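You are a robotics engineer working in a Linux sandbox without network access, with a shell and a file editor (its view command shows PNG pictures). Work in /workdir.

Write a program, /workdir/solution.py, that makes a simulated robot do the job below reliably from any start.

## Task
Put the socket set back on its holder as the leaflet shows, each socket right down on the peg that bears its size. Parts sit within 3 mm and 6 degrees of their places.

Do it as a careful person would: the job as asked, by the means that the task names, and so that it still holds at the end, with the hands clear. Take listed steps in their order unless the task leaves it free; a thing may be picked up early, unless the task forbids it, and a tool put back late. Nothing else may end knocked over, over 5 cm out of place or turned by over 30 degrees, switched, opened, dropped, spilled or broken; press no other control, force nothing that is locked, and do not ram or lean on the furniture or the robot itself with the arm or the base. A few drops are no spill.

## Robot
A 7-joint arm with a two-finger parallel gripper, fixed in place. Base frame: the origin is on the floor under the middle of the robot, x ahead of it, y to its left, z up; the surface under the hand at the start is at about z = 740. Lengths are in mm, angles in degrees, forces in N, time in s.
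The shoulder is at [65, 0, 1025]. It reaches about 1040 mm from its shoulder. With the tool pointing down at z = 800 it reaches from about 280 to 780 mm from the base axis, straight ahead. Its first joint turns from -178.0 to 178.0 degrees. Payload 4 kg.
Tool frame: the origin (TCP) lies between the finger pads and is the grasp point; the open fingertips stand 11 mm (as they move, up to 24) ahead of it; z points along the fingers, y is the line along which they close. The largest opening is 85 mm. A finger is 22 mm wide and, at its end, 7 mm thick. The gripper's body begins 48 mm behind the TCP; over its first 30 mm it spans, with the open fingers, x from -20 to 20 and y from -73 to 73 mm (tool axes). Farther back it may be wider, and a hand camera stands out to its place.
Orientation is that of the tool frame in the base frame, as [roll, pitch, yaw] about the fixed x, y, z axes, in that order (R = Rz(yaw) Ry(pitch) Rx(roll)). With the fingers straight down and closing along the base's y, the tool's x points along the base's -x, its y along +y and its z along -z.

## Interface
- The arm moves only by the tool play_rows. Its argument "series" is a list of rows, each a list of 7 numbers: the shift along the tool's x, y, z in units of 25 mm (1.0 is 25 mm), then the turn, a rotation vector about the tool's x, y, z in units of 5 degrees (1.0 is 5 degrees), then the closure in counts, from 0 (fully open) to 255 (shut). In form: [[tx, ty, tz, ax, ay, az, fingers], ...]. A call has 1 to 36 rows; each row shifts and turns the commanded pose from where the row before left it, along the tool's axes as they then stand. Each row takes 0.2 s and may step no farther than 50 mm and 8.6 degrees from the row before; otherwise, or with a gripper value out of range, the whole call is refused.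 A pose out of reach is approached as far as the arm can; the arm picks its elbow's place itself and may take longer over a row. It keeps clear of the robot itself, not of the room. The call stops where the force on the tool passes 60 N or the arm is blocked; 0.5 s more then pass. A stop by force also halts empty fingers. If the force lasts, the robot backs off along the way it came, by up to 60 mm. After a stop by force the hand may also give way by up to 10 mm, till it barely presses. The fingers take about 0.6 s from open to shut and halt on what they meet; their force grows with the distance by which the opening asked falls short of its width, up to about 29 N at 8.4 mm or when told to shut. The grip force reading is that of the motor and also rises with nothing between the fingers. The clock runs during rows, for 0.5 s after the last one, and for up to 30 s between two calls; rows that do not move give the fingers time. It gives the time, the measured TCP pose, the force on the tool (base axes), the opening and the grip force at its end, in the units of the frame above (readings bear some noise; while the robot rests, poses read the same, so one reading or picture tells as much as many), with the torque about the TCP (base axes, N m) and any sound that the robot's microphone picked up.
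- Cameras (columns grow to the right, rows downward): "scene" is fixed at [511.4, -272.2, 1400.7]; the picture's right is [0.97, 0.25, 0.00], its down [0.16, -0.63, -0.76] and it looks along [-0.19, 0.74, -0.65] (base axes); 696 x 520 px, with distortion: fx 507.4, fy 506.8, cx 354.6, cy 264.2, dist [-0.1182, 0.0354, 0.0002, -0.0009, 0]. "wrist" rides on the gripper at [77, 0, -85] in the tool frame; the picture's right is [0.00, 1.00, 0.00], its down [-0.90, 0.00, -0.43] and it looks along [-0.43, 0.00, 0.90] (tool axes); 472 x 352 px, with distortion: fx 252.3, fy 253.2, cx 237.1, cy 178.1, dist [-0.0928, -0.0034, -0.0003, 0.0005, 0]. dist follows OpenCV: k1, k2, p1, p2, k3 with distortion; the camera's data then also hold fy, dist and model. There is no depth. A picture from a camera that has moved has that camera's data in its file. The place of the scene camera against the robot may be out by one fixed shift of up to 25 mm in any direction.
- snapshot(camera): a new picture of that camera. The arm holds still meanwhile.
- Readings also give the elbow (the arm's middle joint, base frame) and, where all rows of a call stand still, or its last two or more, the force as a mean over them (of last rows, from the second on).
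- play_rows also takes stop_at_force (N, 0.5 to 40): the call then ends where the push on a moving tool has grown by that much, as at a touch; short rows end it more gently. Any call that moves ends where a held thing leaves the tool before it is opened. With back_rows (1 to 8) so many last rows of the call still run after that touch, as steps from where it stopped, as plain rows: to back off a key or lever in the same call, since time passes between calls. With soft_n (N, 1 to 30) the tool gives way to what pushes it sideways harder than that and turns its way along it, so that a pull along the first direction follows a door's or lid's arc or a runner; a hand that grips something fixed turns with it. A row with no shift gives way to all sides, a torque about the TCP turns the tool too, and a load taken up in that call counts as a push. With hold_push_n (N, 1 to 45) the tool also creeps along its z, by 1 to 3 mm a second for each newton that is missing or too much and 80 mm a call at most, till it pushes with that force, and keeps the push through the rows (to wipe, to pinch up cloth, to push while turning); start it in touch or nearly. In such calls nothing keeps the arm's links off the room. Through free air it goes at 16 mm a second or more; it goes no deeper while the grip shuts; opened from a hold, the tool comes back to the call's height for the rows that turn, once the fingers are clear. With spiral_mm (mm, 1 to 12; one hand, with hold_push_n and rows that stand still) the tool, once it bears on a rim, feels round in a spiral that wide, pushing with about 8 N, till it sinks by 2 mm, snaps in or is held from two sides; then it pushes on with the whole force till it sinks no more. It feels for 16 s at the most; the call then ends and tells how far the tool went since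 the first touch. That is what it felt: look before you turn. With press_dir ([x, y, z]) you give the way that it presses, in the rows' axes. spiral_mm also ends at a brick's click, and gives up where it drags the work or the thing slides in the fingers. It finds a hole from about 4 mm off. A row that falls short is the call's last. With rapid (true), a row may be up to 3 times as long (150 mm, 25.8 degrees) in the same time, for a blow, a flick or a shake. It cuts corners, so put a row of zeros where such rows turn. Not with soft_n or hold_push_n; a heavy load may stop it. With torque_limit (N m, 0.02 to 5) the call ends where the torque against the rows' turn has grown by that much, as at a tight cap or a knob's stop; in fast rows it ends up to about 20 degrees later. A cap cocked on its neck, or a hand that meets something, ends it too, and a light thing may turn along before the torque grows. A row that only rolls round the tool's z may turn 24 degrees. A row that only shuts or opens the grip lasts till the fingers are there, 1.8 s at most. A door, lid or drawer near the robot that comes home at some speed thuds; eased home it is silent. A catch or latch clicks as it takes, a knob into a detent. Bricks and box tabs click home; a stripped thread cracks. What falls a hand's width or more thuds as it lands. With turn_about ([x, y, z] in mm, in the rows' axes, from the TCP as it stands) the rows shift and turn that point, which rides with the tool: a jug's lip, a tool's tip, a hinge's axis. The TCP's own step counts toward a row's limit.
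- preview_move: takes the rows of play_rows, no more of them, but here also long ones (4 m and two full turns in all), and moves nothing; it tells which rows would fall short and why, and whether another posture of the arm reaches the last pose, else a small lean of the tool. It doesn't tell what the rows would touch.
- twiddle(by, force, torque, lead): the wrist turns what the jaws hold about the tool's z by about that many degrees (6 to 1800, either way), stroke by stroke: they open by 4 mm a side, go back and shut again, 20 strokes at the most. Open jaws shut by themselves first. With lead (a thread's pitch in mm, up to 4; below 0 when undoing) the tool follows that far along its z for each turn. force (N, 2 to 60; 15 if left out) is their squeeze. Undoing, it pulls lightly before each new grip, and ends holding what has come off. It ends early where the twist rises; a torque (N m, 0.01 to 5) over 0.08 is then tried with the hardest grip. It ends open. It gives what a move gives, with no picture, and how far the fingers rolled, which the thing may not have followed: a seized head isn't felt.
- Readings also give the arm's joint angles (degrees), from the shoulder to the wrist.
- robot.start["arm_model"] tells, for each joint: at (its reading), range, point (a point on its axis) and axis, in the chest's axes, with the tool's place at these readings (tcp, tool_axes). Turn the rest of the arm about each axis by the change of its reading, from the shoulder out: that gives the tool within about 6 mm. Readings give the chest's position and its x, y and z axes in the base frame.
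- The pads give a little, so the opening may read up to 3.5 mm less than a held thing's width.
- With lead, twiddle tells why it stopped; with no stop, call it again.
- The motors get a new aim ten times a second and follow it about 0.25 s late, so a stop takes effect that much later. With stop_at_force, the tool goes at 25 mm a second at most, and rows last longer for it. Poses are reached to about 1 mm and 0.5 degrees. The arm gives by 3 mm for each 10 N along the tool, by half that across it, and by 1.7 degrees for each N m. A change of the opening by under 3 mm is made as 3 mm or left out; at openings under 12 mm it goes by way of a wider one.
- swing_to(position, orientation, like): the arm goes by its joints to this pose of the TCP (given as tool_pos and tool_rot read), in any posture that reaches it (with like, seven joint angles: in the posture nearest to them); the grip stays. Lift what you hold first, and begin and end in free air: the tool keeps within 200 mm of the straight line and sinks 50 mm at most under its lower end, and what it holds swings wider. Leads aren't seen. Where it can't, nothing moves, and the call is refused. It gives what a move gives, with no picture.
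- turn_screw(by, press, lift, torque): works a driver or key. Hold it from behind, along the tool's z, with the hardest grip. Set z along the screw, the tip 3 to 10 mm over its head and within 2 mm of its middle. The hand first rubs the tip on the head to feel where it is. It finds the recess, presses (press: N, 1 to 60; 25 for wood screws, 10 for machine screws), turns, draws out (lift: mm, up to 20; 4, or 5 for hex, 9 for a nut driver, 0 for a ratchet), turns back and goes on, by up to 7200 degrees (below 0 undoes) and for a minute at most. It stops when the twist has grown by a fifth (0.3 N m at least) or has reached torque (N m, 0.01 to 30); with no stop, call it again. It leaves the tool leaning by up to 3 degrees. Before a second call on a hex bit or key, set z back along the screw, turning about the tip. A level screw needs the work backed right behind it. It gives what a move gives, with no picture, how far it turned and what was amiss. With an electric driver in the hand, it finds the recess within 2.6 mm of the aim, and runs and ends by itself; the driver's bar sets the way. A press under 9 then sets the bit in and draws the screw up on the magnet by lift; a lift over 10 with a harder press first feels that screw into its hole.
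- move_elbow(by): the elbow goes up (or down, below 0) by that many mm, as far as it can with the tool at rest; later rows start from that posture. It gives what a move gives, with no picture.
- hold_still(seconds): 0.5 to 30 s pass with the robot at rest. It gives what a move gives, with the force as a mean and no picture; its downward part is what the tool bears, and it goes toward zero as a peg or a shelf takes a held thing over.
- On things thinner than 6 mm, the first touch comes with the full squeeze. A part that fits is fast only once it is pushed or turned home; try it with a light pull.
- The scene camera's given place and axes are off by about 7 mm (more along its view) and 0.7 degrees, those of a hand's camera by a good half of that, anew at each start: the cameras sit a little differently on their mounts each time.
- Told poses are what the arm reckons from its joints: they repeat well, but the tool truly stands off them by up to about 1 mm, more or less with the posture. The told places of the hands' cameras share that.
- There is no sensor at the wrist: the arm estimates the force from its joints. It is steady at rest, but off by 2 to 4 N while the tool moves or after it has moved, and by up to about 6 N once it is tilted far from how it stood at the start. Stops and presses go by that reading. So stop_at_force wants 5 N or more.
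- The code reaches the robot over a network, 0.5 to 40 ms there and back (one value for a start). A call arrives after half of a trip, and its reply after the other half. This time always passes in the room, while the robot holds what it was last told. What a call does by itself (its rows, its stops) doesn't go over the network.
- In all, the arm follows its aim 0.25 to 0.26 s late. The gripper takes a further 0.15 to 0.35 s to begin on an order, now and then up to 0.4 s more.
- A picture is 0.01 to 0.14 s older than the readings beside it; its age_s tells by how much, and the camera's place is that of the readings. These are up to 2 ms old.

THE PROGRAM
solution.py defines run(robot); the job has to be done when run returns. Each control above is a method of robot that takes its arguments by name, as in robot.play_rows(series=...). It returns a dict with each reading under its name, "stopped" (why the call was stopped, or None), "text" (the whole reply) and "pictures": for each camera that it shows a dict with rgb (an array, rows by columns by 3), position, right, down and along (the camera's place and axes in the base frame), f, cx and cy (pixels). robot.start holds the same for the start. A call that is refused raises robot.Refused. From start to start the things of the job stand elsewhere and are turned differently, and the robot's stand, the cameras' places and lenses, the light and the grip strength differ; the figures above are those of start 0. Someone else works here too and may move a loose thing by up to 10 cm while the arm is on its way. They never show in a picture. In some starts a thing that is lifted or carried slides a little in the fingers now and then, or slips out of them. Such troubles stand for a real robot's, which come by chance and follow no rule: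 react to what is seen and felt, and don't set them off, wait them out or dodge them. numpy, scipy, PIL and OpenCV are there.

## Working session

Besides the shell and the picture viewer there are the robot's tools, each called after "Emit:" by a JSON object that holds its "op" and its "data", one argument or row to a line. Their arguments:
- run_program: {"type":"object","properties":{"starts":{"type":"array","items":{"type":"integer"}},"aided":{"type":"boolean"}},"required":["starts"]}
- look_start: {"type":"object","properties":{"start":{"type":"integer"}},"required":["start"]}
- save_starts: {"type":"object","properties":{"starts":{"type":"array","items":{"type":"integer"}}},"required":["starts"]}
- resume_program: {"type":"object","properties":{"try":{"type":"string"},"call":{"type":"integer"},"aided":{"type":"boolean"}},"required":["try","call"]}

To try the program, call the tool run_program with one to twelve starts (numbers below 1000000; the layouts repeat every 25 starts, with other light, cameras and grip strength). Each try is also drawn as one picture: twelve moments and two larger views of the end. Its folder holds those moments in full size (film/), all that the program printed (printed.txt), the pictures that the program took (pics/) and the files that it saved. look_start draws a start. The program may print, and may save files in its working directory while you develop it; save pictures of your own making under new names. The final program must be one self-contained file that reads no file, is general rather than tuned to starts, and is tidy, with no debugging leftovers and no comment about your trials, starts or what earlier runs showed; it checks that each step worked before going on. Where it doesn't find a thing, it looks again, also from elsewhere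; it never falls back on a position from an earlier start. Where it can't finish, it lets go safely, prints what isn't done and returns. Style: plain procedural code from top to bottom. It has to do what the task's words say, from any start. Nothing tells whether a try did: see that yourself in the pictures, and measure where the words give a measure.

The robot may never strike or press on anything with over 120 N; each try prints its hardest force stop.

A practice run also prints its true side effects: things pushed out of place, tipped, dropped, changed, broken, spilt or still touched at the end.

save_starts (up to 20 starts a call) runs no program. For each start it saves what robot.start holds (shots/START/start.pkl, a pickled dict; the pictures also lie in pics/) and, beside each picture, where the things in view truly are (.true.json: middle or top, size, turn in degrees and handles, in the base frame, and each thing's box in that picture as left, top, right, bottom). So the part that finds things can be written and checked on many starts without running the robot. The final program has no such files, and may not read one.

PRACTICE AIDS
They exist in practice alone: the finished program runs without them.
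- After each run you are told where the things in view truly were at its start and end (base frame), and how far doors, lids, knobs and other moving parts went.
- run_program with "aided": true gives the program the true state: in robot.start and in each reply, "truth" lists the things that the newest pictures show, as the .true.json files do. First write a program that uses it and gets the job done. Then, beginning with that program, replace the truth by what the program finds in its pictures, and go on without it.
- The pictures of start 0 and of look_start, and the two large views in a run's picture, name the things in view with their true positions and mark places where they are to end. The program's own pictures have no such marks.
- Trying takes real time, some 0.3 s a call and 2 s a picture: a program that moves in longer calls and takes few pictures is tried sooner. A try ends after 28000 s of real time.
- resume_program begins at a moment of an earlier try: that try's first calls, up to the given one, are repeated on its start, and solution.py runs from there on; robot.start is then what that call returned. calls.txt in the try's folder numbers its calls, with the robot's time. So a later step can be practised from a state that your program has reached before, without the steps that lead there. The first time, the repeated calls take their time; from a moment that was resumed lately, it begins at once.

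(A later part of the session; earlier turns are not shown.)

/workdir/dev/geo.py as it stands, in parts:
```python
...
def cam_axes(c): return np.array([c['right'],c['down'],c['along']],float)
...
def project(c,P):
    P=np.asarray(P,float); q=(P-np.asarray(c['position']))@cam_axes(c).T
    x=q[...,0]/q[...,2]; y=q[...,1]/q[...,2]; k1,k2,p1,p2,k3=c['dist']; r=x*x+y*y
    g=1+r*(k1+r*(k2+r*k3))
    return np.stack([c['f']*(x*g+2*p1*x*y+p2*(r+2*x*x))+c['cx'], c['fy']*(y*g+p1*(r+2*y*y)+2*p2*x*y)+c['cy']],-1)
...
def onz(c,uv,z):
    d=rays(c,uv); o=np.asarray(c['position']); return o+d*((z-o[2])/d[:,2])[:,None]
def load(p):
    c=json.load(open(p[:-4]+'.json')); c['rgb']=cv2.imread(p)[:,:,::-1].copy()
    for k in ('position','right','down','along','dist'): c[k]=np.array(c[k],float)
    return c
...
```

View /tmp/v.png

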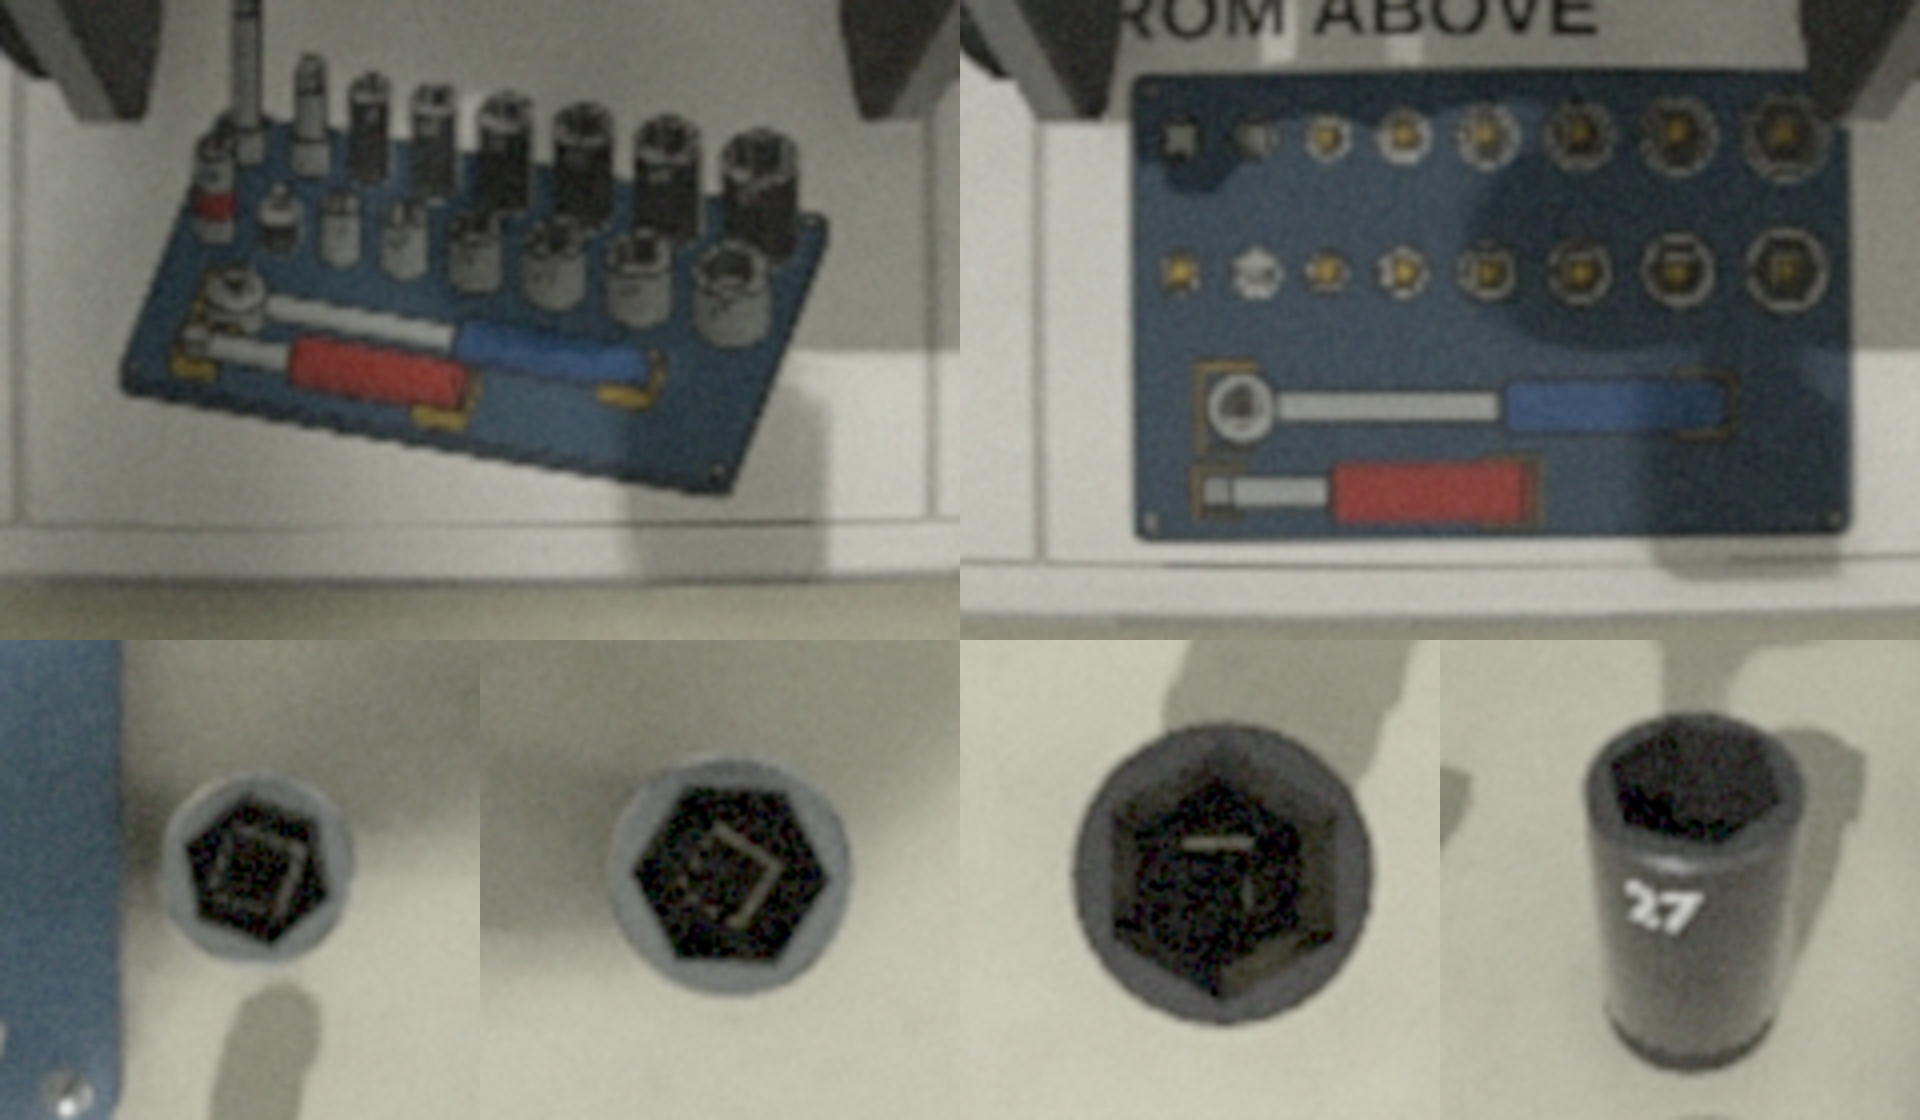

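```bash
cd /workdir; cat > dev/fit_holder.py <<'E'
import sys; sys.path.insert(0,'dev')
from geo import *
from scipy.optimize import least_squares
f4=sorted(glob.glob('runs/004_start3/pics/*wrist.png')); f5=sorted(glob.glob('runs/005_start3/pics/*wrist.png'))
cs=[load(x) for x in [f4[0]]+f4[7:11]+f4[13:15]+f5[3:7]]
def blobs(c):
    a=cv2.GaussianBlur(c['rgb'].astype(np.float32),(0,0),0.6); y=(a[...,0]-a[...,2])/(a[...,0]+a[...,2]+10)
    y=cv2.resize(y,None,fx=4,fy=4,interpolation=cv2.INTER_LINEAR)
    n,l,st,ce=cv2.connectedComponentsWithStats((y>0.25).astype(np.uint8))
    return [((ce[i]+.5)/4-.5,st[i,4]/16) for i in range(1,n) if st[i,4]>300]
B=[blobs(c) for c in cs]
# seed from the first picture
P=onz(cs[0],[b[0] for b in B[0]],752); P=P[(P[:,0]>500)&(P[:,0]<640)&(abs(P[:,1]-50)<180)]; P=P[np.lexsort((-P[:,1],P[:,0]<570))]; print(P.round(1))
obs=[]
for i,c in enumerate(cs):
    uv=project(c,P)
    for j in range(len(P)):
        d=[np.linalg.norm(b[0]-uv[j]) for b in B[i]]; k=np.argmin(d)
        if d[k]<9 and 10<uv[j,0]<460 and 10<uv[j,1]<215: obs.append((i,j,B[i][k][0],B[i][k][1]))
print(len(obs))
def corr(c,e):
    A=cam_axes(c); A2=Rot.from_rotvec(e[3:6],degrees=True).as_matrix()@A
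    return dict(c,position=c['position']+A.T@e[:3],right=A2[0],down=A2[1],along=A2[2])
cube=np.array([[a,b,z] for a in(-.5,.5) for b in(-.5,.5) for z in (0,1)])
def res(x):
    e=x[:6]; w,h,z=x[6:9]; Q=x[9:9+32].reshape(-1,2); D=x[41:].reshape(-1,3); cc=[corr(c,e) for c in cs]; r=[]
    for c,d in zip(cc,D): c['position']=c['position']+d
    for i,j,uv,a in obs:
        p=project(cc[i],cube*[w,w,h]+[*Q[j],z]); hull=p[cv2.convexHull(p.astype(np.float32),returnPoints=False)[:,0]]
        q=np.roll(hull,-1,0); cr=hull[:,0]*q[:,1]-hull[:,1]*q[:,0]; A=cr.sum()/2; ce=((hull+q)*cr[:,None]).sum(0)/6/A
        r+= [*(ce-uv),(np.sqrt(abs(A))-np.sqrt(a))*.5]
    return np.r_[r,D.ravel()*.5]
s=least_squares(res,np.r_[np.zeros(6),12,12,746,P[:,:2].ravel(),np.zeros(3*len(cs))],loss='soft_l1',f_scale=.3)
print(s.x[:9].round(2),np.median(abs(s.fun)));Q=s.x[9:41].reshape(-1,2);print(Q.round(2));print(s.x[41:].reshape(-1,3).round(2))
u=(Q[7]-Q[0]+Q[15]-Q[8]);u/=np.linalg.norm(u);v=np.array([-u[1],u[0]]);print(np.degrees(np.arctan2(u[1],u[0])),((Q-Q[0])@np.array([u,v]).T).round(2))
pickle.dump((s.x,Q,u,v),open('/tmp/fit.pkl','wb'))
E
python3 dev/fit_holder.py
```

```text
[[ 589.3  195.7  752. ]
 [ 589.7  158.5  752. ]
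 [ 589.8  122.9  752. ]
 [ 590.    85.9  752. ]
 [ 590.2   46.3  752. ]
 [ 590.5    0.8  752. ]
 [ 590.7  -48.2  752. ]
 [ 590.8 -101.9  752. ]
 [ 523.4  195.3  752. ]
 [ 523.6  158.1  752. ]
 [ 523.5  122.8  752. ]
 [ 524.1   86.1  752. ]
 [ 524.6   45.9  752. ]
 [ 524.3    0.9  752. ]
 [ 524.6  -48.   752. ]
 [ 524.3 -102.4  752. ]]
78
[ 2.7200e+00  1.1300e+00 -3.0400e+00 -4.0000e-02 -2.4000e-01 -2.5000e-01
  1.2350e+01  7.9700e+00  7.5221e+02] 0.07431659656599265
[[589.54 200.02]
 [589.4  162.81]
 [589.39 127.63]
 [589.5   90.54]
 [589.46  50.53]
 [589.42   5.79]
 [589.39 -43.  ]
 [589.41 -96.93]
 [523.16 199.9 ]
 [523.07 162.74]
 [523.04 127.5 ]
 [523.18  90.64]
 [523.19  50.47]
 [523.05   5.66]
 [523.04 -42.93]
 [523.08 -96.79]]
[[ 0.03  0.08  0.01]
 [ 0.01  0.   -0.23]
 [-0.05  0.16  0.03]
 [-0.    0.    0.  ]
 [ 0.    0.   -0.  ]
 [ 0.   -0.   -0.  ]
 [-0.    0.   -0.  ]
 [ 0.43  0.12  0.03]
 [-0.5   0.03  0.07]
 [ 0.23  0.01 -0.31]
 [-0.18 -0.53  0.42]]
-90.02080526034013 [[ 0.0000e+00  0.0000e+00]
 [ 3.7210e+01 -1.2000e-01]
 [ 7.2390e+01 -1.2000e-01]
 [ 1.0948e+02 -0.0000e+00]
 [ 1.4949e+02 -3.0000e-02]
 [ 1.9423e+02 -5.0000e-02]
 [ 2.4302e+02 -6.0000e-02]
 [ 2.9695e+02 -3.0000e-02]
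 [ 1.4000e-01 -6.6380e+01]
 [ 3.7310e+01 -6.6460e+01]
 [ 7.2550e+01 -6.6470e+01]
 [ 1.0940e+02 -6.6330e+01]
 [ 1.4958e+02 -6.6290e+01]
 [ 1.9439e+02 -6.6420e+01]
 [ 2.4297e+02 -6.6420e+01]
 [ 2.9683e+02 -6.6350e+01]]
```

```bash
cd /workdir; cat > dev/mv.py <<'E'
import numpy as np
from scipy.spatial.transform import Rotation as Rot
AXIS=np.array([60.,0]); SH=1025.; L1,L2,L3=421.,314.4,309.5
def wrap(a,p=360): return (a+p/2)%p-p/2
def rz(a):
    c,s=np.cos(np.radians(a)),np.sin(np.radians(a)); return np.array([[c,-s,0],[s,c,0],[0,0,1]])
def ry(a):
    c,s=np.cos(np.radians(a)),np.sin(np.radians(a)); return np.array([[c,0,s],[0,1,0],[-s,0,c]])
def pose(r): return np.array(r['tool_pos'],float), Rot.from_euler('xyz',r['tool_rot'],degrees=True).as_matrix()
def hand(yaw,tilt=0):
    # yaw: direction of the camera side (tool x); tilt>0: fingers point towards the camera side
    return rz(yaw)@ry(-tilt)@np.diag([1.,-1,-1])
def angles(R):
    yaw=np.degrees(np.arctan2(R[0,1],-R[1,1])); M=rz(-yaw)@R
    return yaw,np.degrees(np.arctan2(M[0,2],-M[2,2]))
def posture(p,R):
    w=p-L3*R[:,2]-[*AXIS,SH]; rho=np.hypot(w[0],w[1]); d=np.linalg.norm(w)
    q1=np.degrees(np.arctan2(w[1],w[0])); q4=np.arccos(np.clip((d*d-L1*L1-L2*L2)/(2*L1*L2),-1,1))
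    q2=np.degrees(np.arctan2(rho,w[2])-np.arctan2(L2*np.sin(q4),L1+L2*np.cos(q4))); q4=np.degrees(q4)
    M=(rz(q1)@ry(q2+q4)).T@R@rz(180)
    return np.array([q1,q2,0,q4,-np.degrees(np.arctan2(M[1,2],M[0,2])),np.degrees(np.arccos(M[2,2])),-np.degrees(np.arctan2(M[2,1],-M[2,0]))])
def rows(poses,g):
    return [[float(x) for x in (*(R0.T@(p1-p0)/25),*(Rot.from_matrix(R0.T@R1).as_rotvec(degrees=True)/5),g)] for (p0,R0),(p1,R1) in zip(poses,poses[1:])]
def line(p0,R0,p1,R1,step=40,turn=8):
    rv=Rot.from_matrix(R0.T@R1).as_rotvec(degrees=True)
    n=int(max(1,np.ceil(np.linalg.norm(p1-p0)/step),np.ceil(np.linalg.norm(rv)/turn)))
    return [(p0+(p1-p0)*s,R0@Rot.from_rotvec(rv*s,degrees=True).as_matrix()) for s in np.linspace(0,1,n+1)]
def arc(p0,R0,p1,R1):
    def par(p,R):
        d=p[:2]-AXIS; az=np.degrees(np.arctan2(d[1],d[0])); y,t=angles(R); return np.array([np.hypot(*d),az,p[2],wrap(y-az),t])
    a,b=par(p0,R0),par(p1,R1); d=b-a
    n=int(max(1,np.ceil(np.linalg.norm([d[0],d[2],np.radians(d[1])*max(a[0],b[0])])/42),np.ceil(np.hypot(d[1]+d[3],d[4])/7.5)))
    out=[(p0,R0)]
    for s in np.linspace(0,1,n+1)[1:]:
        r,az,z,y,t=a+d*s; out.append((np.array([*(AXIS+r*rz(az)[:2,0]),z]),hand(y+az,t)))
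    return out
class A: pass
def play(robot,poses,g,**kw):
    s=rows(poses,g)
    for i in range(0,len(s),36): A.r=robot.play_rows(series=s[i:i+36],**kw)
    return A.r
def go(robot,p,R,g,step=40,**kw): return play(robot,line(*pose(A.r),np.array(p,float),R,step),g,**kw)
def travel(robot,p,R,g): return play(robot,arc(*pose(A.r),np.array(p,float),R),g)
def show(tag,p=None,R=None):
    r=A.r; P,Q=pose(r)
    e='' if p is None else f"err {(P-p).round(1)} {Rot.from_matrix(Q@R.T).as_rotvec(degrees=True).round(1)}"
    print(tag,r['t'],r['tool_pos'],e,'F',r['ft_force'],'open',r['opening'],r['grasp_force'],r['stopped'],{k:v for k,v in r.items() if 'sound' in k})
def counts(w): return float(np.clip(round((85-w)*255/85),0,255))
def tipahead(w): return 11+np.sqrt(57.5**2-(37-(85-w)/2)**2)-44
def home(robot):
    A.r=robot.start; p,R=pose(A.r); az=np.degrees(np.arctan2(p[1],p[0]-60))
    p=np.array([*(AXIS+400*rz(az)[:2,0]),1100]); R=hand(az+100)
    A.r=robot.swing_to(position=list(map(float,p)),orientation=list(map(float,Rot.from_matrix(R).as_euler('xyz',degrees=True))),like=list(map(float,posture(p,R))))
    print(posture(p,R).round(),A.r['text'])
E
cat dev/mv.py > solution.py; cat >> solution.py <<'E'
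def run(robot):
    home(robot)
    for g in (50,100,130,160,190,210,230,255,0):
        A.r=robot.play_rows(series=[[0,0,0,0,0,0,g]]); show(f'g{g}')
    R=hand(147-90+0); p=np.array([455,-236,778-22+tipahead(38)])
    travel(robot,p+[0,0,150],R,0); show('above',p+[0,0,150],R); print(A.r['joint angles'],posture(*pose(A.r)).round())
    for i in range(2):
        A.r=robot.play_rows(series=[[0,0,0,0,0,0,0]]*2); show('zero',p+[0,0,150],R)
    for i in range(2):
        go(robot,p+[0,0,150],R,0); show('fix',p+[0,0,150],R)
    go(robot,p,R,counts(60)); show('down',p,R)
    go(robot,p,R,counts(60)); show('fix',p,R)
    robot.snapshot(camera='wrist')
    A.r=robot.play_rows(series=[[0,0,0,0,0,0,255]]); show('grip',p,R)
    robot.snapshot(camera='wrist')
    go(robot,p+[0,0,150],R,255); show('up')
    robot.snapshot(camera='wrist')
    R=hand(0); q=np.array([523.05,-42.95,p[2]+10])
    travel(robot,q+[0,0,140],R,255); show('over')
    for dx,dy,dw in ((0,0,0),(1,0,0),(2,0,0),(3,0,0),(0,1,0),(0,2,0),(0,0,5),(0,0,10),(0,0,20),(0,0,45)):
        R=hand(dw); t=q+[dx,dy,18]
        go(robot,t,R,255); go(robot,t,R,255); show(f'hover {dx,dy,dw}',t,R)
        if dx==dy==dw==0: robot.snapshot(camera='wrist')
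        t=q+[dx,dy,-8]
        go(robot,t,R,255,step=2,stop_at_force=12); show('   press',t+[0,0,8],R)
        if dx==dy==dw==0: robot.snapshot(camera='wrist'); print(A.r['text'])
        go(robot,q+[dx,dy,18],R,255,step=10)
    R=hand(0); t=q+[0,0,18]; go(robot,t,R,255); go(robot,t,R,255)
    go(robot,q-[0,0,12],R,255,step=2,stop_at_force=25); show('press',q,R)
    A.r=robot.play_rows(series=[[0,0,0,0,0,0,counts(48)]]); show('open',q,R)
    go(robot,q+[0,0,100],R,counts(48)); robot.snapshot(camera='wrist')
E
```

```text
(no output)
```

Emit:
{"op": "run_program", "data": {
  "starts": [3],
  "aided": true
}}

```text
start 3: the program ran to its end; ended at 87 s after 71 calls; force stops 0; side effects: none; picture: runs/006_start3/film.png
truly, at the start (base frame, mm): deep fourteen socket middle [641.0, -240.0, 773.0], turned 9.0 degrees; short fourteen socket middle [541.0, -243.0, 759.0], turned 37.0 degrees; deep eighteen socket middle [473.0, 268.0, 773.0], turned 71.0 degrees; short eighteen socket middle [541.0, -170.0, 759.0], turned 47.0 degrees; deep twenty-one socket middle [609.0, -171.0, 773.0], turned 159.0 degrees; short twenty-one socket middle [442.0, -153.0, 759.0], turned -110.0 degrees; deep twenty-four socket middle [385.0, 388.0, 773.0], turned -51.0 degrees; short twenty-four socket middle [651.0, 227.0, 759.0], turned -32.0 degrees; deep twenty-seven socket middle [581.0, 281.0, 773.0], turned -87.0 degrees; short twenty-seven socket middle [455.0, -236.0, 759.0], turned 147.0 degrees; deep thirty-two socket middle [329.0, -296.0, 773.0], turned 0.0 degrees; short thirty-two socket middle [312.0, 436.0, 759.0], turned 129.0 degrees; tall socket extension middle [319.0, 160.0, 803.0], turned -98.0 degrees; low socket extension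 middle [340.0, -136.0, 778.0], turned 31.0 degrees; spark plug socket middle [545.0, 364.0, 772.0], turned 102.0 degrees; drive adaptor middle [663.0, 123.0, 760.0], turned 7.0 degrees
truly, at the end (base frame, mm): deep fourteen socket middle [641.0, -240.0, 773.0], turned 9.0 degrees; short fourteen socket middle [541.0, -243.0, 759.0], turned 37.0 degrees; deep eighteen socket middle [473.0, 268.0, 773.0], turned 71.0 degrees; short eighteen socket middle [541.0, -170.0, 759.0], turned 47.0 degrees; deep twenty-one socket middle [609.0, -171.0, 773.0], turned 159.0 degrees; short twenty-one socket middle [442.0, -153.0, 759.0], turned -110.0 degrees; deep twenty-four socket middle [385.0, 388.0, 773.0], turned -51.0 degrees; short twenty-four socket middle [651.0, 227.0, 759.0], turned -32.0 degrees; deep twenty-seven socket middle [581.0, 281.0, 773.0], turned -87.0 degrees; short twenty-seven socket middle [524.0, -42.0, 771.0], turned 90.0 degrees; deep thirty-two socket middle [329.0, -296.0, 773.0], turned 0.0 degrees; short thirty-two socket middle [312.0, 436.0, 759.0], turned 129.0 degrees; tall socket extension middle [319.0, 160.0, 803.0], turned -98.0 degrees; low socket extension middle [340.0, -136.0, 778.0], turned 31.0 degrees; spark plug socket middle [545.0, 364.0, 772.0], turned 102.0 degrees; drive adaptor middle [663.0, 123.0, 760.0], turned 7.0 degrees
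[ 1.6 -0.6  2.1] [ 0.4 -0.5 -0.1] F [1.9, -0.9, -2.4] open 38.0 45.1 stopped in row 13: the force on the tool changed by as much as was asked; the commanded pose now lies on the row's line, as far along as the tool got {}
hover (0, 2, 0) 57.2 [522.2, -41.0, 807.7] err [-0.8 -0.   0.8] [-0.4  0.  -0.2] F [-0.7, 2.3, -1.1] open 38.0 44.7 None {}
   press 60.0 [523.5, -42.3, 791.8] err [ 0.5 -1.3  2.9] [-0.   0.1  0.3] F [1.1, -3.0, -6.6] open 38.0 44.8 stopped in row 12: the force on the tool changed by as much as was asked; the commanded pose now lies on the row's line, as far along as the tool got {}
hover (0, 0, 5) 62.4 [522.6, -42.4, 806.7] err [-0.4  0.6 -0.2] [-0.4 -0.2  0.1] F [0.8, 1.9, -0.6] open 38.0 45.3 None {}
   press 64.6 [523.0, -42.5, 798.6] err [-0.   0.5  9.7] [ 0.  -0.1 -0.1] F [0.4, 0.6, 0.1] open 38.0 45.6 stopped in row 9: the force on the tool changed by as much as was asked; the commanded pose now lies on the row's line, as far along as the tool got {}
hover (0, 0, 10) 66.8 [522.5, -43.3, 806.3] err [-0.5 -0.3 -0.6] [-0.   0.1 -0.2] F [-0.5, -1.2, -1.3] open 38.0 44.7 None {}
   press 69.0 [522.9, -42.5, 799.2] err [-0.1  0.5 10.3] [0.2 0.  0.1] F [-0.6, 1.4, 1.6] open 38.0 45.1 stopped in row 8: the force on the tool changed by as much as was asked; the commanded pose now lies on the row's line, as far along as the tool got {}
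hover (0, 0, 20) 71.3 [522.7, -43.4, 806.5] err [-0.3 -0.4 -0.4] [0.1 0.  0.1] F [0.5, 0.0, -2.0] open 38.0 45.2 None {}
   press 73.3 [522.9, -42.8, 799.9] err [-0.1  0.2 11. ] [0.1 0.  0.1] F [-0.3, 2.4, 1.5] open 38.0 44.6 stopped in row 7: the force on the tool changed by as much as was asked; the commanded pose now lies on the row's line, as far along as the tool got {}
hover (0, 0, 45) 76.2 [523.0, -42.9, 807.4] err [-0.   0.1  0.5] [ 0.2 -0.2 -0.2] F [0.2, 0.9, -2.0] open 38.0 44.6 None {}
   press 78.2 [522.9, -43.1, 800.7] err [-0.1 -0.1 11.8] [ 0.1 -0.  -0.2] F [0.4, 1.6, 1.8] open 38.0 44.9 stopped in row 7: the force on the tool changed by as much as was asked; the commanded pose now lies on the row's line, as far along as the tool got {}
press 85.0 [523.9, -42.4, 790.5] err [0.9 0.6 1.6] [ 0.1 -0.3  0.4] F [-0.5, 2.5, 1.7] open 38.0 44.8 stopped in row 15: the force on the tool changed by as much as was asked; the commanded pose now lies on the row's line, as far along as the tool got {}
open 86.1 [523.4, -43.0, 790.6] err [ 0.4 -0.   1.7] [-0.3  0.1  0.4] F [-0.4, 2.4, 1.4] open 48.5 0.0 None {}
```

```bash
cd /workdir; cut -c1-330 runs/006_start3/printed.txt | sed 's/stopped in row \([0-9]*\): the force on the tool changed.*got/STOP\1/' | head -62; python3 -c "
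import cv2,numpy as np,glob
f=sorted(glob.glob('runs/006_start3/pics/*wrist.png'))
ims=[cv2.resize(cv2.imread(x)[::-1,::-1],None,fx=1.4,fy=1.4,interpolation=cv2.INTER_CUBIC) for x in f[1:7]]
cv2.imwrite('/tmp/v.png',np.vstack([np.hstack(ims[:3]),np.hstack(ims[3:])]))"
```

```text
[  1.  12.   0.  83.  -0.  85. 100.] t: 6.1
tool_pos: [459.7, 10.7, 1100.0]
tool_rot: [-179.9, 0.1, 101.5]
ft_force: [-0.1, 0.9, 0.8]
torque: [-0.42, 0.09, 0.06]
opening: 85.1
grasp_force: 0.0
joint angles: [1.2, 11.9, -0.3, 83.0, 0.1, 85.1, 100.0]
elbow: [146.9, -3.9, 1435.8]
chest position: [0.0, -0.2, 1024.8]
chest axes: [[1.0, 0.0, 0.0], [0.0, 1.0, 0.0], [0.0, 0.0, 1.0]]
g50 7.3 [459.7, 10.7, 1100.1]  F [0.0, 0.9, 0.9] open 68.4 0.0 None {}
g100 8.2 [459.7, 10.7, 1100.1]  F [-0.1, 0.8, 0.9] open 52.4 0.0 None {}
g130 9.3 [459.7, 10.7, 1100.1]  F [0.1, 0.8, 0.9] open 42.4 0.1 None {}
g160 10.4 [459.7, 10.7, 1100.1]  F [0.0, 0.8, 0.8] open 32.5 0.2 None {}
g190 11.6 [459.7, 10.7, 1100.1]  F [0.1, 0.7, 0.9] open 21.3 0.0 None {}
g210 12.5 [459.7, 10.7, 1100.1]  F [0.2, 0.8, 0.9] open 15.2 0.2 None {}
g230 13.4 [459.7, 10.7, 1100.1]  F [0.1, 0.8, 0.9] open 8.4 0.1 None {}
g255 14.5 [459.7, 10.7, 1100.1]  F [0.1, 0.7, 0.9] open 0.0 35.8 None {}
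g0 16.0 [459.7, 10.7, 1100.1]  F [0.1, 0.8, 0.9] open 84.7 0.1 None {}
above 18.2 [454.6, -236.3, 928.0] err [-0.4 -0.3 -0.9] [ 0.2 -0.2 -0.1] F [-1.0, -0.3, 0.0] open 84.7 0.1 None {}
[-22.2, 27.0, 13.2, 94.6, -7.3, 59.2, 94.7] [-31.  27.   0.  94.  -0.  59.  88.]
zero 19.1 [455.1, -236.0, 928.4] err [ 0.1  0.  -0.5] [-0.  -0.2  0.1] F [-0.5, -0.1, 0.0] open 84.7 0.1 None {}
zero 20.0 [455.1, -235.9, 928.3] err [ 0.1  0.1 -0.6] [-0.  -0.2  0.1] F [-0.5, -0.2, 0.0] open 84.7 0.0 None {}
fix 20.7 [454.9, -235.9, 929.5] err [-0.1  0.1  0.6] [-0.  -0.2  0.1] F [-2.0, -0.8, 0.1] open 84.7 0.0 None {}
fix 21.4 [455.1, -236.2, 928.4] err [ 0.1 -0.2 -0.5] [0.3 0.1 0.1] F [-0.6, -1.0, -0.1] open 84.7 0.1 None {}
down 22.8 [454.4, -236.4, 779.3] err [-0.6 -0.4  0.4] [-0.1  0.3 -0.3] F [0.2, 0.1, -0.7] open 60.0 0.0 None {}
fix 23.5 [455.1, -235.4, 778.4] err [ 0.1  0.6 -0.5] [-0.2  0.2 -0.2] F [-0.9, -0.2, -1.9] open 60.0 0.0 None {}
grip 25.3 [455.5, -235.6, 778.5] err [ 0.5  0.4 -0.4] [ 0.1 -0.1 -0.2] F [-1.4, 1.0, 0.4] open 38.0 44.8 None {}
up 26.8 [453.7, -236.1, 929.4]  F [0.0, 1.6, -1.7] open 38.0 45.1 None {}
over 29.1 [523.7, -43.0, 927.8]  F [1.2, -0.1, -2.5] open 38.0 45.2 None {}
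hover (0, 0, 0) 31.2 [523.6, -42.9, 807.3] err [0.6 0.1 0.4] [ 0.5 -0.1  0.1] F [-2.3, 0.8, -1.3] open 38.0 43.9 None {}
   press 34.4 [524.1, -42.6, 790.6] err [1.1 0.4 1.7] [-0.1 -0.1  0.1] F [0.2, -0.2, 0.0] open 38.0 44.2 STOP13 {}
t: 34.4
tool_pos: [524.1, -42.6, 790.6]
tool_rot: [179.9, -0.1, 0.1]
ft_force: [0.2, -0.2, 0.0]
torque: [-0.18, 0.08, 0.11]
opening: 38.0
grasp_force: 44.2
joint angles: [8.1, 41.0, 20.4, 102.2, -20.5, 40.3, 23.5]
elbow: [336.0, 32.9, 1341.2]
joints allow a turn about the tool's z of: [240.0, -220.0]
chest position: [0.0, -0.2, 1024.8]
chest axes: [[1.0, 0.0, 0.0], [0.0, 1.0, 0.0], [0.0, 0.0, 1.0]]
STOP13
hover (1, 0, 0) 36.8 [523.9, -42.9, 806.9] err [-0.1  0.1  0. ] [ 0.1 -0.3 -0.3] F [0.5, 1.0, -3.3] open 38.0 45.0 None {}
   press 39.5 [524.4, -42.3, 794.7] err [0.4 0.7 5.8] [-0.2 -0.   0.1] F [0.3, 1.4, -3.4] open 38.0 45.2 STOP11 {}
hover (2, 0, 0) 41.8 [525.4, -43.1, 806.8] err [ 0.4 -0.1 -0.1] [ 0.1 -0.  -0.4] F [1.1, 1.2, -0.7] open 38.0 44.9 None {}
   press 44.4 [524.5, -42.4, 794.9] err [-0.5  0.6  6. ] [-0.2 -0.2  0.1] F [1.0, 0.5, -1.9] open 38.0 44.7 STOP10 {}
hover (3, 0, 0) 46.8 [525.9, -42.4, 807.0] err [-0.1  0.6  0.1] [0.2 0.2 0.1] F [0.3, 0.1, -0.5] open 38.0 45.1 None {}
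   press 49.4 [525.7, -42.8, 795.1] err [-0.3  0.2  6.2] [ 0.2 -0.3  0. ] F [0.4, 0.4, 0.0] open 38.0 44.9 STOP11 {}
hover (0, 1, 0) 51.8 [523.3, -41.8, 806.7] err [ 0.2  0.2 -0.2] [-0.2  0.1  0.1] F [0.7, -0.4, -1.1] open 38.0 44.9 None {}
   press 54.8 [524.6, -42.6, 791.0] err [ 1.6 -0.6  2.1] [ 0.4 -0.5 -0.1] F [1.9, -0.9, -2.4] open 38.0 45.1 STOP13 {}
hover (0, 2, 0) 57.2 [522.2, -41.0, 807.7] err [-0.8 -0.   0.8] [-0.4  0.  -0.2] F [-0.7, 2.3, -1.1] open 38.0 44.7 None {}
   press 60.0 [523.5, -42.3, 791.8] err [ 0.5 -1.3  2.9] [-0.   0.1  0.3] F [1.1, -3.0, -6.6] open 38.0 44.8 STOP12 {}
hover (0, 0, 5) 62.4 [522.6, -42.4, 806.7] err [-0.4  0.6 -0.2] [-0.4 -0.2  0.1] F [0.8, 1.9, -0.6] open 38.0 45.3 None {}
   press 64.6 [523.0, -42.5, 798.6] err [-0.   0.5  9.7] [ 0.  -0.1 -0.1] F [0.4, 0.6, 0.1] open 38.0 45.6 STOP9 {}
hover (0, 0, 10) 66.8 [522.5, -43.3, 806.3] err [-0.5 -0.3 -0.6] [-0.   0.1 -0.2] F [-0.5, -1.2, -1.3] open 38.0 44.7 None {}
   press 69.0 [522.9, -42.5, 799.2] err [-0.1  0.5 10.3] [0.2 0.  0.1] F [-0.6, 1.4, 1.6] open 38.0 45.1 STOP8 {}
hover (0, 0, 20) 71.3 [522.7, -43.4, 806.5] err [-0.3 -0.4 -0.4] [0.1 0.  0.1] F [0.5, 0.0, -2.0] open 38.0 45.2 None {}
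   press 73.3 [522.9, -42.8, 799.9] err [-0.1  0.2 11. ] [0.1 0.  0.1] F [-0.3, 2.4, 1.5] open 38.0 44.6 STOP7 {}
```

View /tmp/v.png

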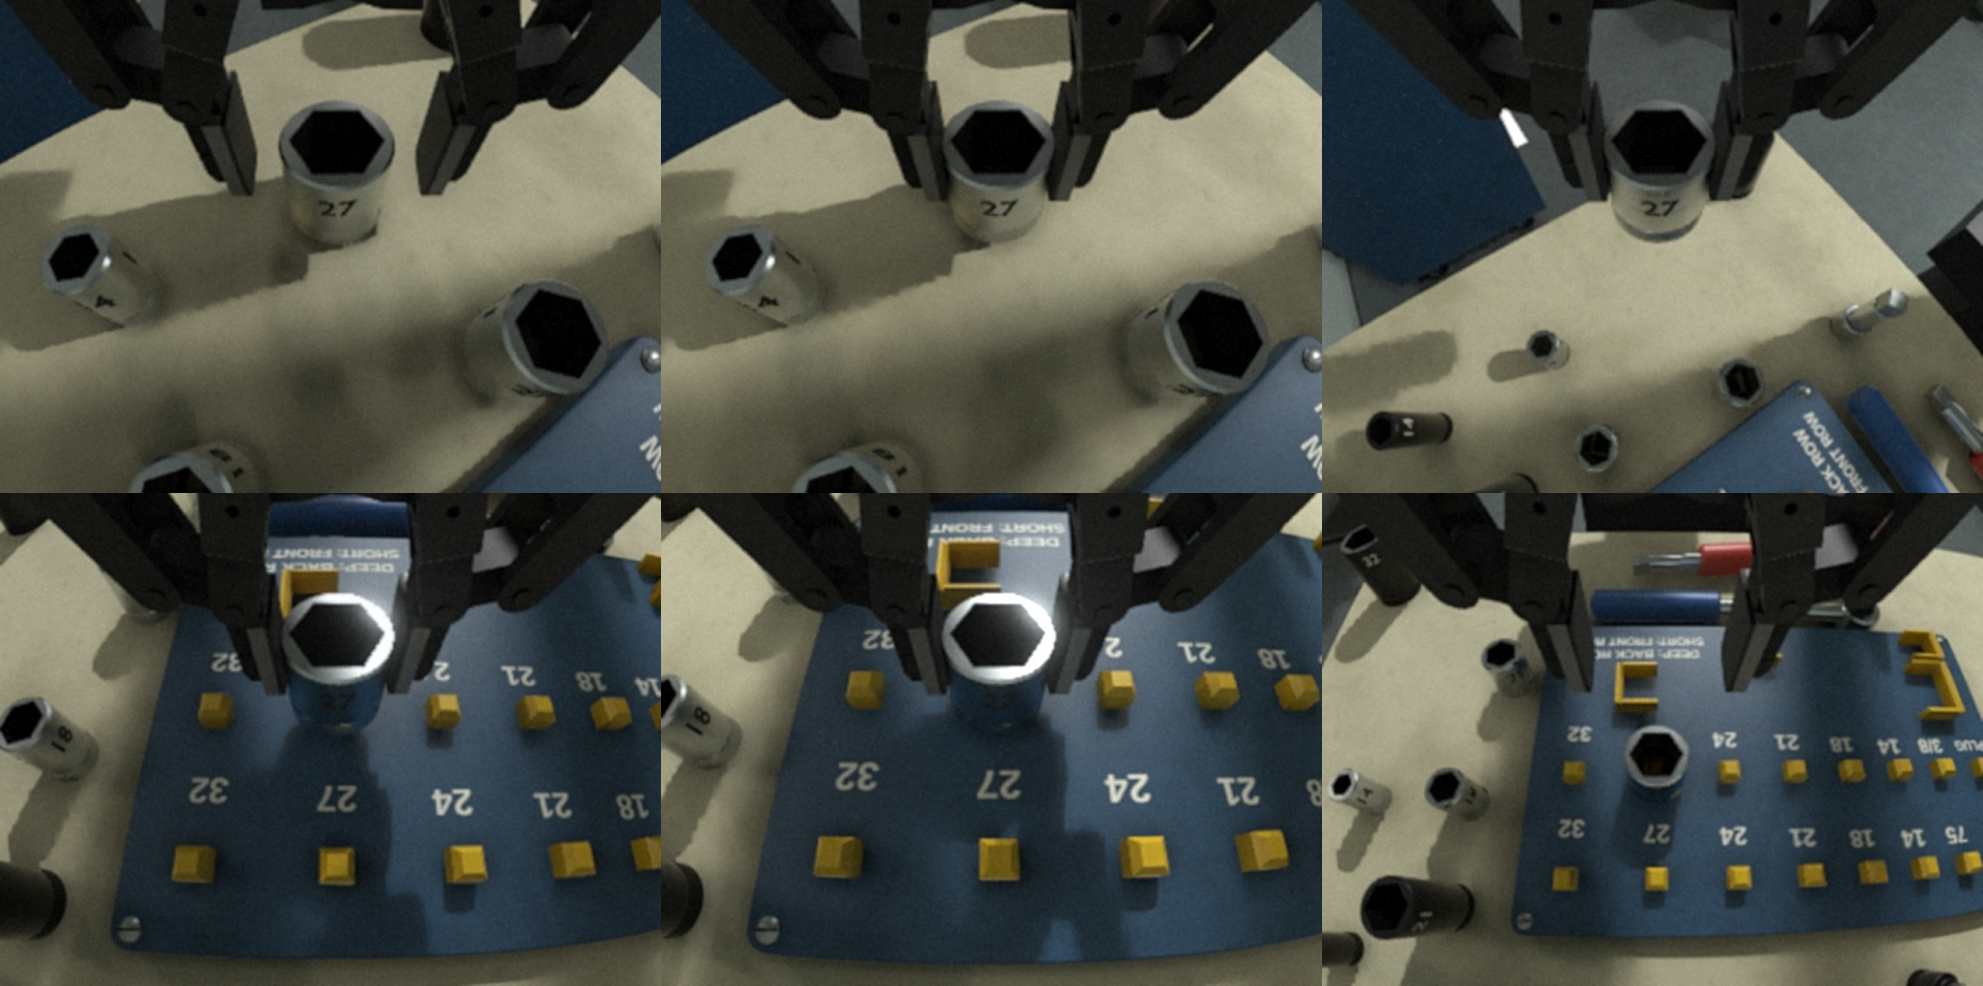

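```bash
cd /workdir; cat >> dev/mv.py <<'E'
def play(robot,poses,g,**kw):
    s=rows(poses,g)
    for i in range(0,len(s),36): A.r=robot.play_rows(series=s[i:i+36],**kw)
    p,R=pose(A.r); P,Q=poses[-1]
    if A.r['stopped'] or 'hold_push_n' in kw: A.c=(p,R)
    elif np.linalg.norm(p-P)<3 and not getattr(A,'touch',0): A.c=(P+.3*(p-P),Q@Rot.from_rotvec(.3*Rot.from_matrix(Q.T@R).as_rotvec()).as_matrix())
    else: A.c=(P,Q)
    return A.r
def go(robot,p,R,g,step=40,**kw): return play(robot,line(*A.c,np.array(p,float),R,step),g,**kw)
def travel(robot,p,R,g): return play(robot,arc(*A.c,np.array(p,float),R),g)
def show(tag,p=None,R=None):
    r=A.r; P,Q=pose(r)
    e=P if p is None else f"err {(P-p).round(1)} {Rot.from_matrix(Q@R.T).as_rotvec(degrees=True).round(1)}"
    t=r['text'].split('\n'); t=[x for x in t if x.split(':')[0] not in r or 'sound' in x]
    print(tag,r['t'],e,'F',r['ft_force'],'T',r['torque'],r['opening'],' '.join(t)[:150])
def home(robot):
    A.r=robot.start; p,R=pose(A.r); az=np.degrees(np.arctan2(p[1],p[0]-60))
    p=np.array([*(AXIS+400*rz(az)[:2,0]),1100]); R=hand(az+100)
    A.r=robot.swing_to(position=list(map(float,p)),orientation=list(map(float,Rot.from_matrix(R).as_euler('xyz',degrees=True))),like=list(map(float,posture(p,R))))
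    A.c=(p,R)
E
cat dev/mv.py > solution.py; cat >> solution.py <<'E'
def run(robot):
    home(robot)
    R=hand(147-90+0); p=np.array([455,-236,778-22+tipahead(38)])
    travel(robot,p+[0,0,150],R,0)
    go(robot,p,R,counts(60)); show('down',p,R)
    A.r=robot.play_rows(series=[[0,0,0,0,0,0,255]]); show('grip',p,R)
    go(robot,p+[0,0,150],R,255)
    R=hand(0); q=np.array([523.7,-42.5,pose(A.r)[0][2]*0+p[2]+12])
    travel(robot,q+[0,0,140],R,255)
    go(robot,q+[0,0,13],R,255); show('hover',q,R); A.touch=1
    for z in list(range(11,-6,-1))+list(range(-3,14,2)):
        go(robot,q+[0,0,z],R,255); show(f'z {z}',q,R)
    A.touch=0
    for dx,dy,dw in ((0,0,3),(0,0,6),(0,0,12),(2,0,0),(2,2,5),(-3,0,-4),(0,3,0)):
        R=hand(dw); t=q+[dx,dy,13]
        go(robot,t,R,255)
        go(robot,q+[dx,dy,-2],R,255,step=2,stop_at_force=8); show(f'touch {dx,dy,dw}',q,hand(0))
        go(robot,*A.c,255,hold_push_n=15); show('   push',q,hand(0))
        if pose(A.r)[0][2]>q[2]+1:
            P,Q=A.c
            play(robot,[(P,rz(a)@Q) for a in (0,2,4,6,4,2,0,-2,-4,-6,-8,-6,-4,-2,0)],255,hold_push_n=15); show('   wiggle',q,hand(0))
        go(robot,A.c[0]+[0,0,16],A.c[1],255,step=4)
E
```

```text
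(no output)
```

Emit:
{"op": "run_program", "data": {
  "starts": [3],
  "aided": true
}}

```text
start 3: the program ran to its end; ended at 84 s after 66 calls; force stops 0; side effects: set short is still touched; picture: runs/007_start3/film.png
truly, at the start (base frame, mm): deep fourteen socket middle [641.0, -240.0, 773.0], turned 9.0 degrees; short fourteen socket middle [541.0, -243.0, 759.0], turned 37.0 degrees; deep eighteen socket middle [473.0, 268.0, 773.0], turned 71.0 degrees; short eighteen socket middle [541.0, -170.0, 759.0], turned 47.0 degrees; deep twenty-one socket middle [609.0, -171.0, 773.0], turned 159.0 degrees; short twenty-one socket middle [442.0, -153.0, 759.0], turned -110.0 degrees; deep twenty-four socket middle [385.0, 388.0, 773.0], turned -51.0 degrees; short twenty-four socket middle [651.0, 227.0, 759.0], turned -32.0 degrees; deep twenty-seven socket middle [581.0, 281.0, 773.0], turned -87.0 degrees; short twenty-seven socket middle [455.0, -236.0, 759.0], turned 147.0 degrees; deep thirty-two socket middle [329.0, -296.0, 773.0], turned 0.0 degrees; short thirty-two socket middle [312.0, 436.0, 759.0], turned 129.0 degrees; tall socket extension middle [319.0, 160.0, 803.0], turned -98.0 degrees; low socket extension middle [340.0, -136.0, 778.0], turned 31.0 degrees; spark plug socket middle [545.0, 364.0, 772.0], turned 102.0 degrees; drive adaptor middle [663.0, 123.0, 760.0], turned 7.0 degrees
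truly, at the end (base frame, mm): deep fourteen socket middle [641.0, -240.0, 773.0], turned 9.0 degrees; short fourteen socket middle [541.0, -243.0, 759.0], turned 37.0 degrees; deep eighteen socket middle [473.0, 268.0, 773.0], turned 71.0 degrees; short eighteen socket middle [541.0, -170.0, 759.0], turned 47.0 degrees; deep twenty-one socket middle [609.0, -171.0, 773.0], turned 159.0 degrees; short twenty-one socket middle [442.0, -153.0, 759.0], turned -110.0 degrees; deep twenty-four socket middle [385.0, 388.0, 773.0], turned -51.0 degrees; short twenty-four socket middle [651.0, 227.0, 759.0], turned -32.0 degrees; deep twenty-seven socket middle [581.0, 281.0, 773.0], turned -87.0 degrees; short twenty-seven socket middle [524.0, -42.0, 786.0], turned 94.0 degrees; deep thirty-two socket middle [329.0, -296.0, 773.0], turned 0.0 degrees; short thirty-two socket middle [312.0, 436.0, 759.0], turned 129.0 degrees; tall socket extension middle [319.0, 160.0, 803.0], turned -98.0 degrees; low socket extension middle [340.0, -136.0, 778.0], turned 31.0 degrees; spark plug socket middle [545.0, 364.0, 772.0], turned 102.0 degrees; drive adaptor middle [663.0, 123.0, 760.0], turned 7.0 degrees
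 err [0.1 0.2 0.8] [-0.1 -0.1 -0.2] F [0.9, 0.5, -8.1] T [-0.41, -0.18, -0.06] 38.0 
z 5 32.1 err [-0.2  0.2  1.7] [-0.1  0.  -0.2] F [-0.7, 0.6, -11.6] T [-0.43, -0.28, 0.02] 38.0 
z 7 32.8 err [-0.2  0.1  4.1] [-0.1  0.  -0.2] F [-1.8, 1.1, -11.2] T [-0.24, -0.19, 0.0] 38.0 
z 9 33.5 err [-0.3  0.   5.7] [-0.1  0.  -0.2] F [-0.5, 0.8, -11.5] T [-0.14, -0.05, -0.12] 38.0 
z 11 35.0 err [ 0.   0.2 10.1] [-0.1  0.  -0.2] F [1.2, -0.5, -0.7] T [-0.09, 0.3, 0.12] 38.0 
z 13 35.9 err [ 0.1  0.2 12.8] [-0.1 -0.1 -0.2] F [0.3, 0.2, -0.8] T [-0.38, 0.08, -0.02] 38.0 
touch (0, 0, 3) 38.2 err [-0.1 -0.1  7.5] [-0.1 -0.   3. ] F [0.6, 1.5, -3.2] T [-0.49, 0.11, 0.02] 38.0 
   push 39.0 err [-0.1 -0.1  6.7] [-0.1 -0.1  3. ] F [-2.8, 2.1, 7.1] T [-0.53, 0.13, -0.06] 38.0 
   wiggle 42.4 err [ 0.4  0.2 -0.7] [ 0.1 -0.4  2.7] F [-3.9, 1.0, 13.2] T [-0.14, 0.25, -0.1] 38.0 
touch (0, 0, 6) 46.0 err [ 0.  -0.2  2.8] [0.1 0.2 5.6] F [0.3, -0.3, 1.5] T [-0.17, -0.19, -0.31] 38.0 
   push 46.8 err [-0.1 -0.2  2.7] [0.1 0.  5.7] F [0.2, -0.3, 8.6] T [-0.17, -0.13, -0.28] 38.0 
   wiggle 50.1 err [ 0.1  0.1 -1.9] [-0.1 -0.1  6. ] F [-1.3, 0.0, 12.8] T [-0.17, -0.1, -0.09] 37.6 
touch (0, 0, 12) 53.8 err [-0.7 -0.1  1.3] [ 0.2  0.6 12. ] F [-1.0, -0.8, -0.5] T [-0.04, -0.28, -0.11] 37.6 
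   push 54.5 err [-0.7 -0.1  1.3] [ 0.2  0.6 12.1] F [-3.7, -0.5, 9.5] T [-0.04, -0.12, -0.29] 37.6 
   wiggle 57.9 err [ 0.9  0.1 -2.7] [ 0.  0. 12.] F [-2.2, 0.5, 13.5] T [-0.32, 0.06, -0.02] 37.2 
touch (2, 0, 0) 61.8 err [-1.  -0.1  1.8] [-0.1  0.6  1.3] F [-2.6, 2.2, -0.7] T [-0.38, 0.14, 0.34] 37.6 
   push 62.5 err [-0.9 -0.1  1.8] [-0.1  0.7  1.3] F [-6.9, 1.5, 9.7] T [-0.37, 0.22, 0.37] 37.6 
   wiggle 65.8 err [ 2.4 -0.1 -1.9] [-0.  -0.2 -0.8] F [-4.0, 1.2, 11.6] T [-0.09, 0.03, -0.47] 38.0 
touch (2, 2, 5) 69.7 err [ 0.9 -0.1  0.4] [0.2 0.3 5.5] F [2.3, -1.1, 0.0] T [-0.43, 0.07, -0.28] 38.0 
   push 70.4 err [ 0.8 -0.1  0.4] [0.1 0.2 5.5] F [1.1, -1.9, 7.6] T [-0.44, 0.12, -0.26] 38.0 
touch (-3, 0, -4) 74.5 err [-0.6  0.1  6. ] [-0.2 -0.6 -3.4] F [0.9, 0.9, -1.3] T [-0.48, 0.21, 0.04] 38.0 
   push 75.2 err [-0.6  0.   6. ] [-0.1 -0.6 -3.2] F [-2.3, 1.2, 9.1] T [-0.42, 0.29, 0.13] 38.0 
   wiggle 78.5 err [ 1.5 -0.1 -2.6] [-0.1 -0.9 -3.8] F [-2.1, 0.2, 13.1] T [-0.01, 0.08, -0.01] 37.6 
touch (0, 3, 0) 82.4 err [1.  0.2 0.9] [-0.1 -0.1 -0.5] F [1.3, 0.3, 0.7] T [-0.35, 0.1, -0.29] 38.0 
   push 83.1 err [1.  0.2 0.9] [-0.1 -0.1 -0.5] F [-1.1, 0.5, 8.7] T [-0.34, 0.2, -0.28] 38.0
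```

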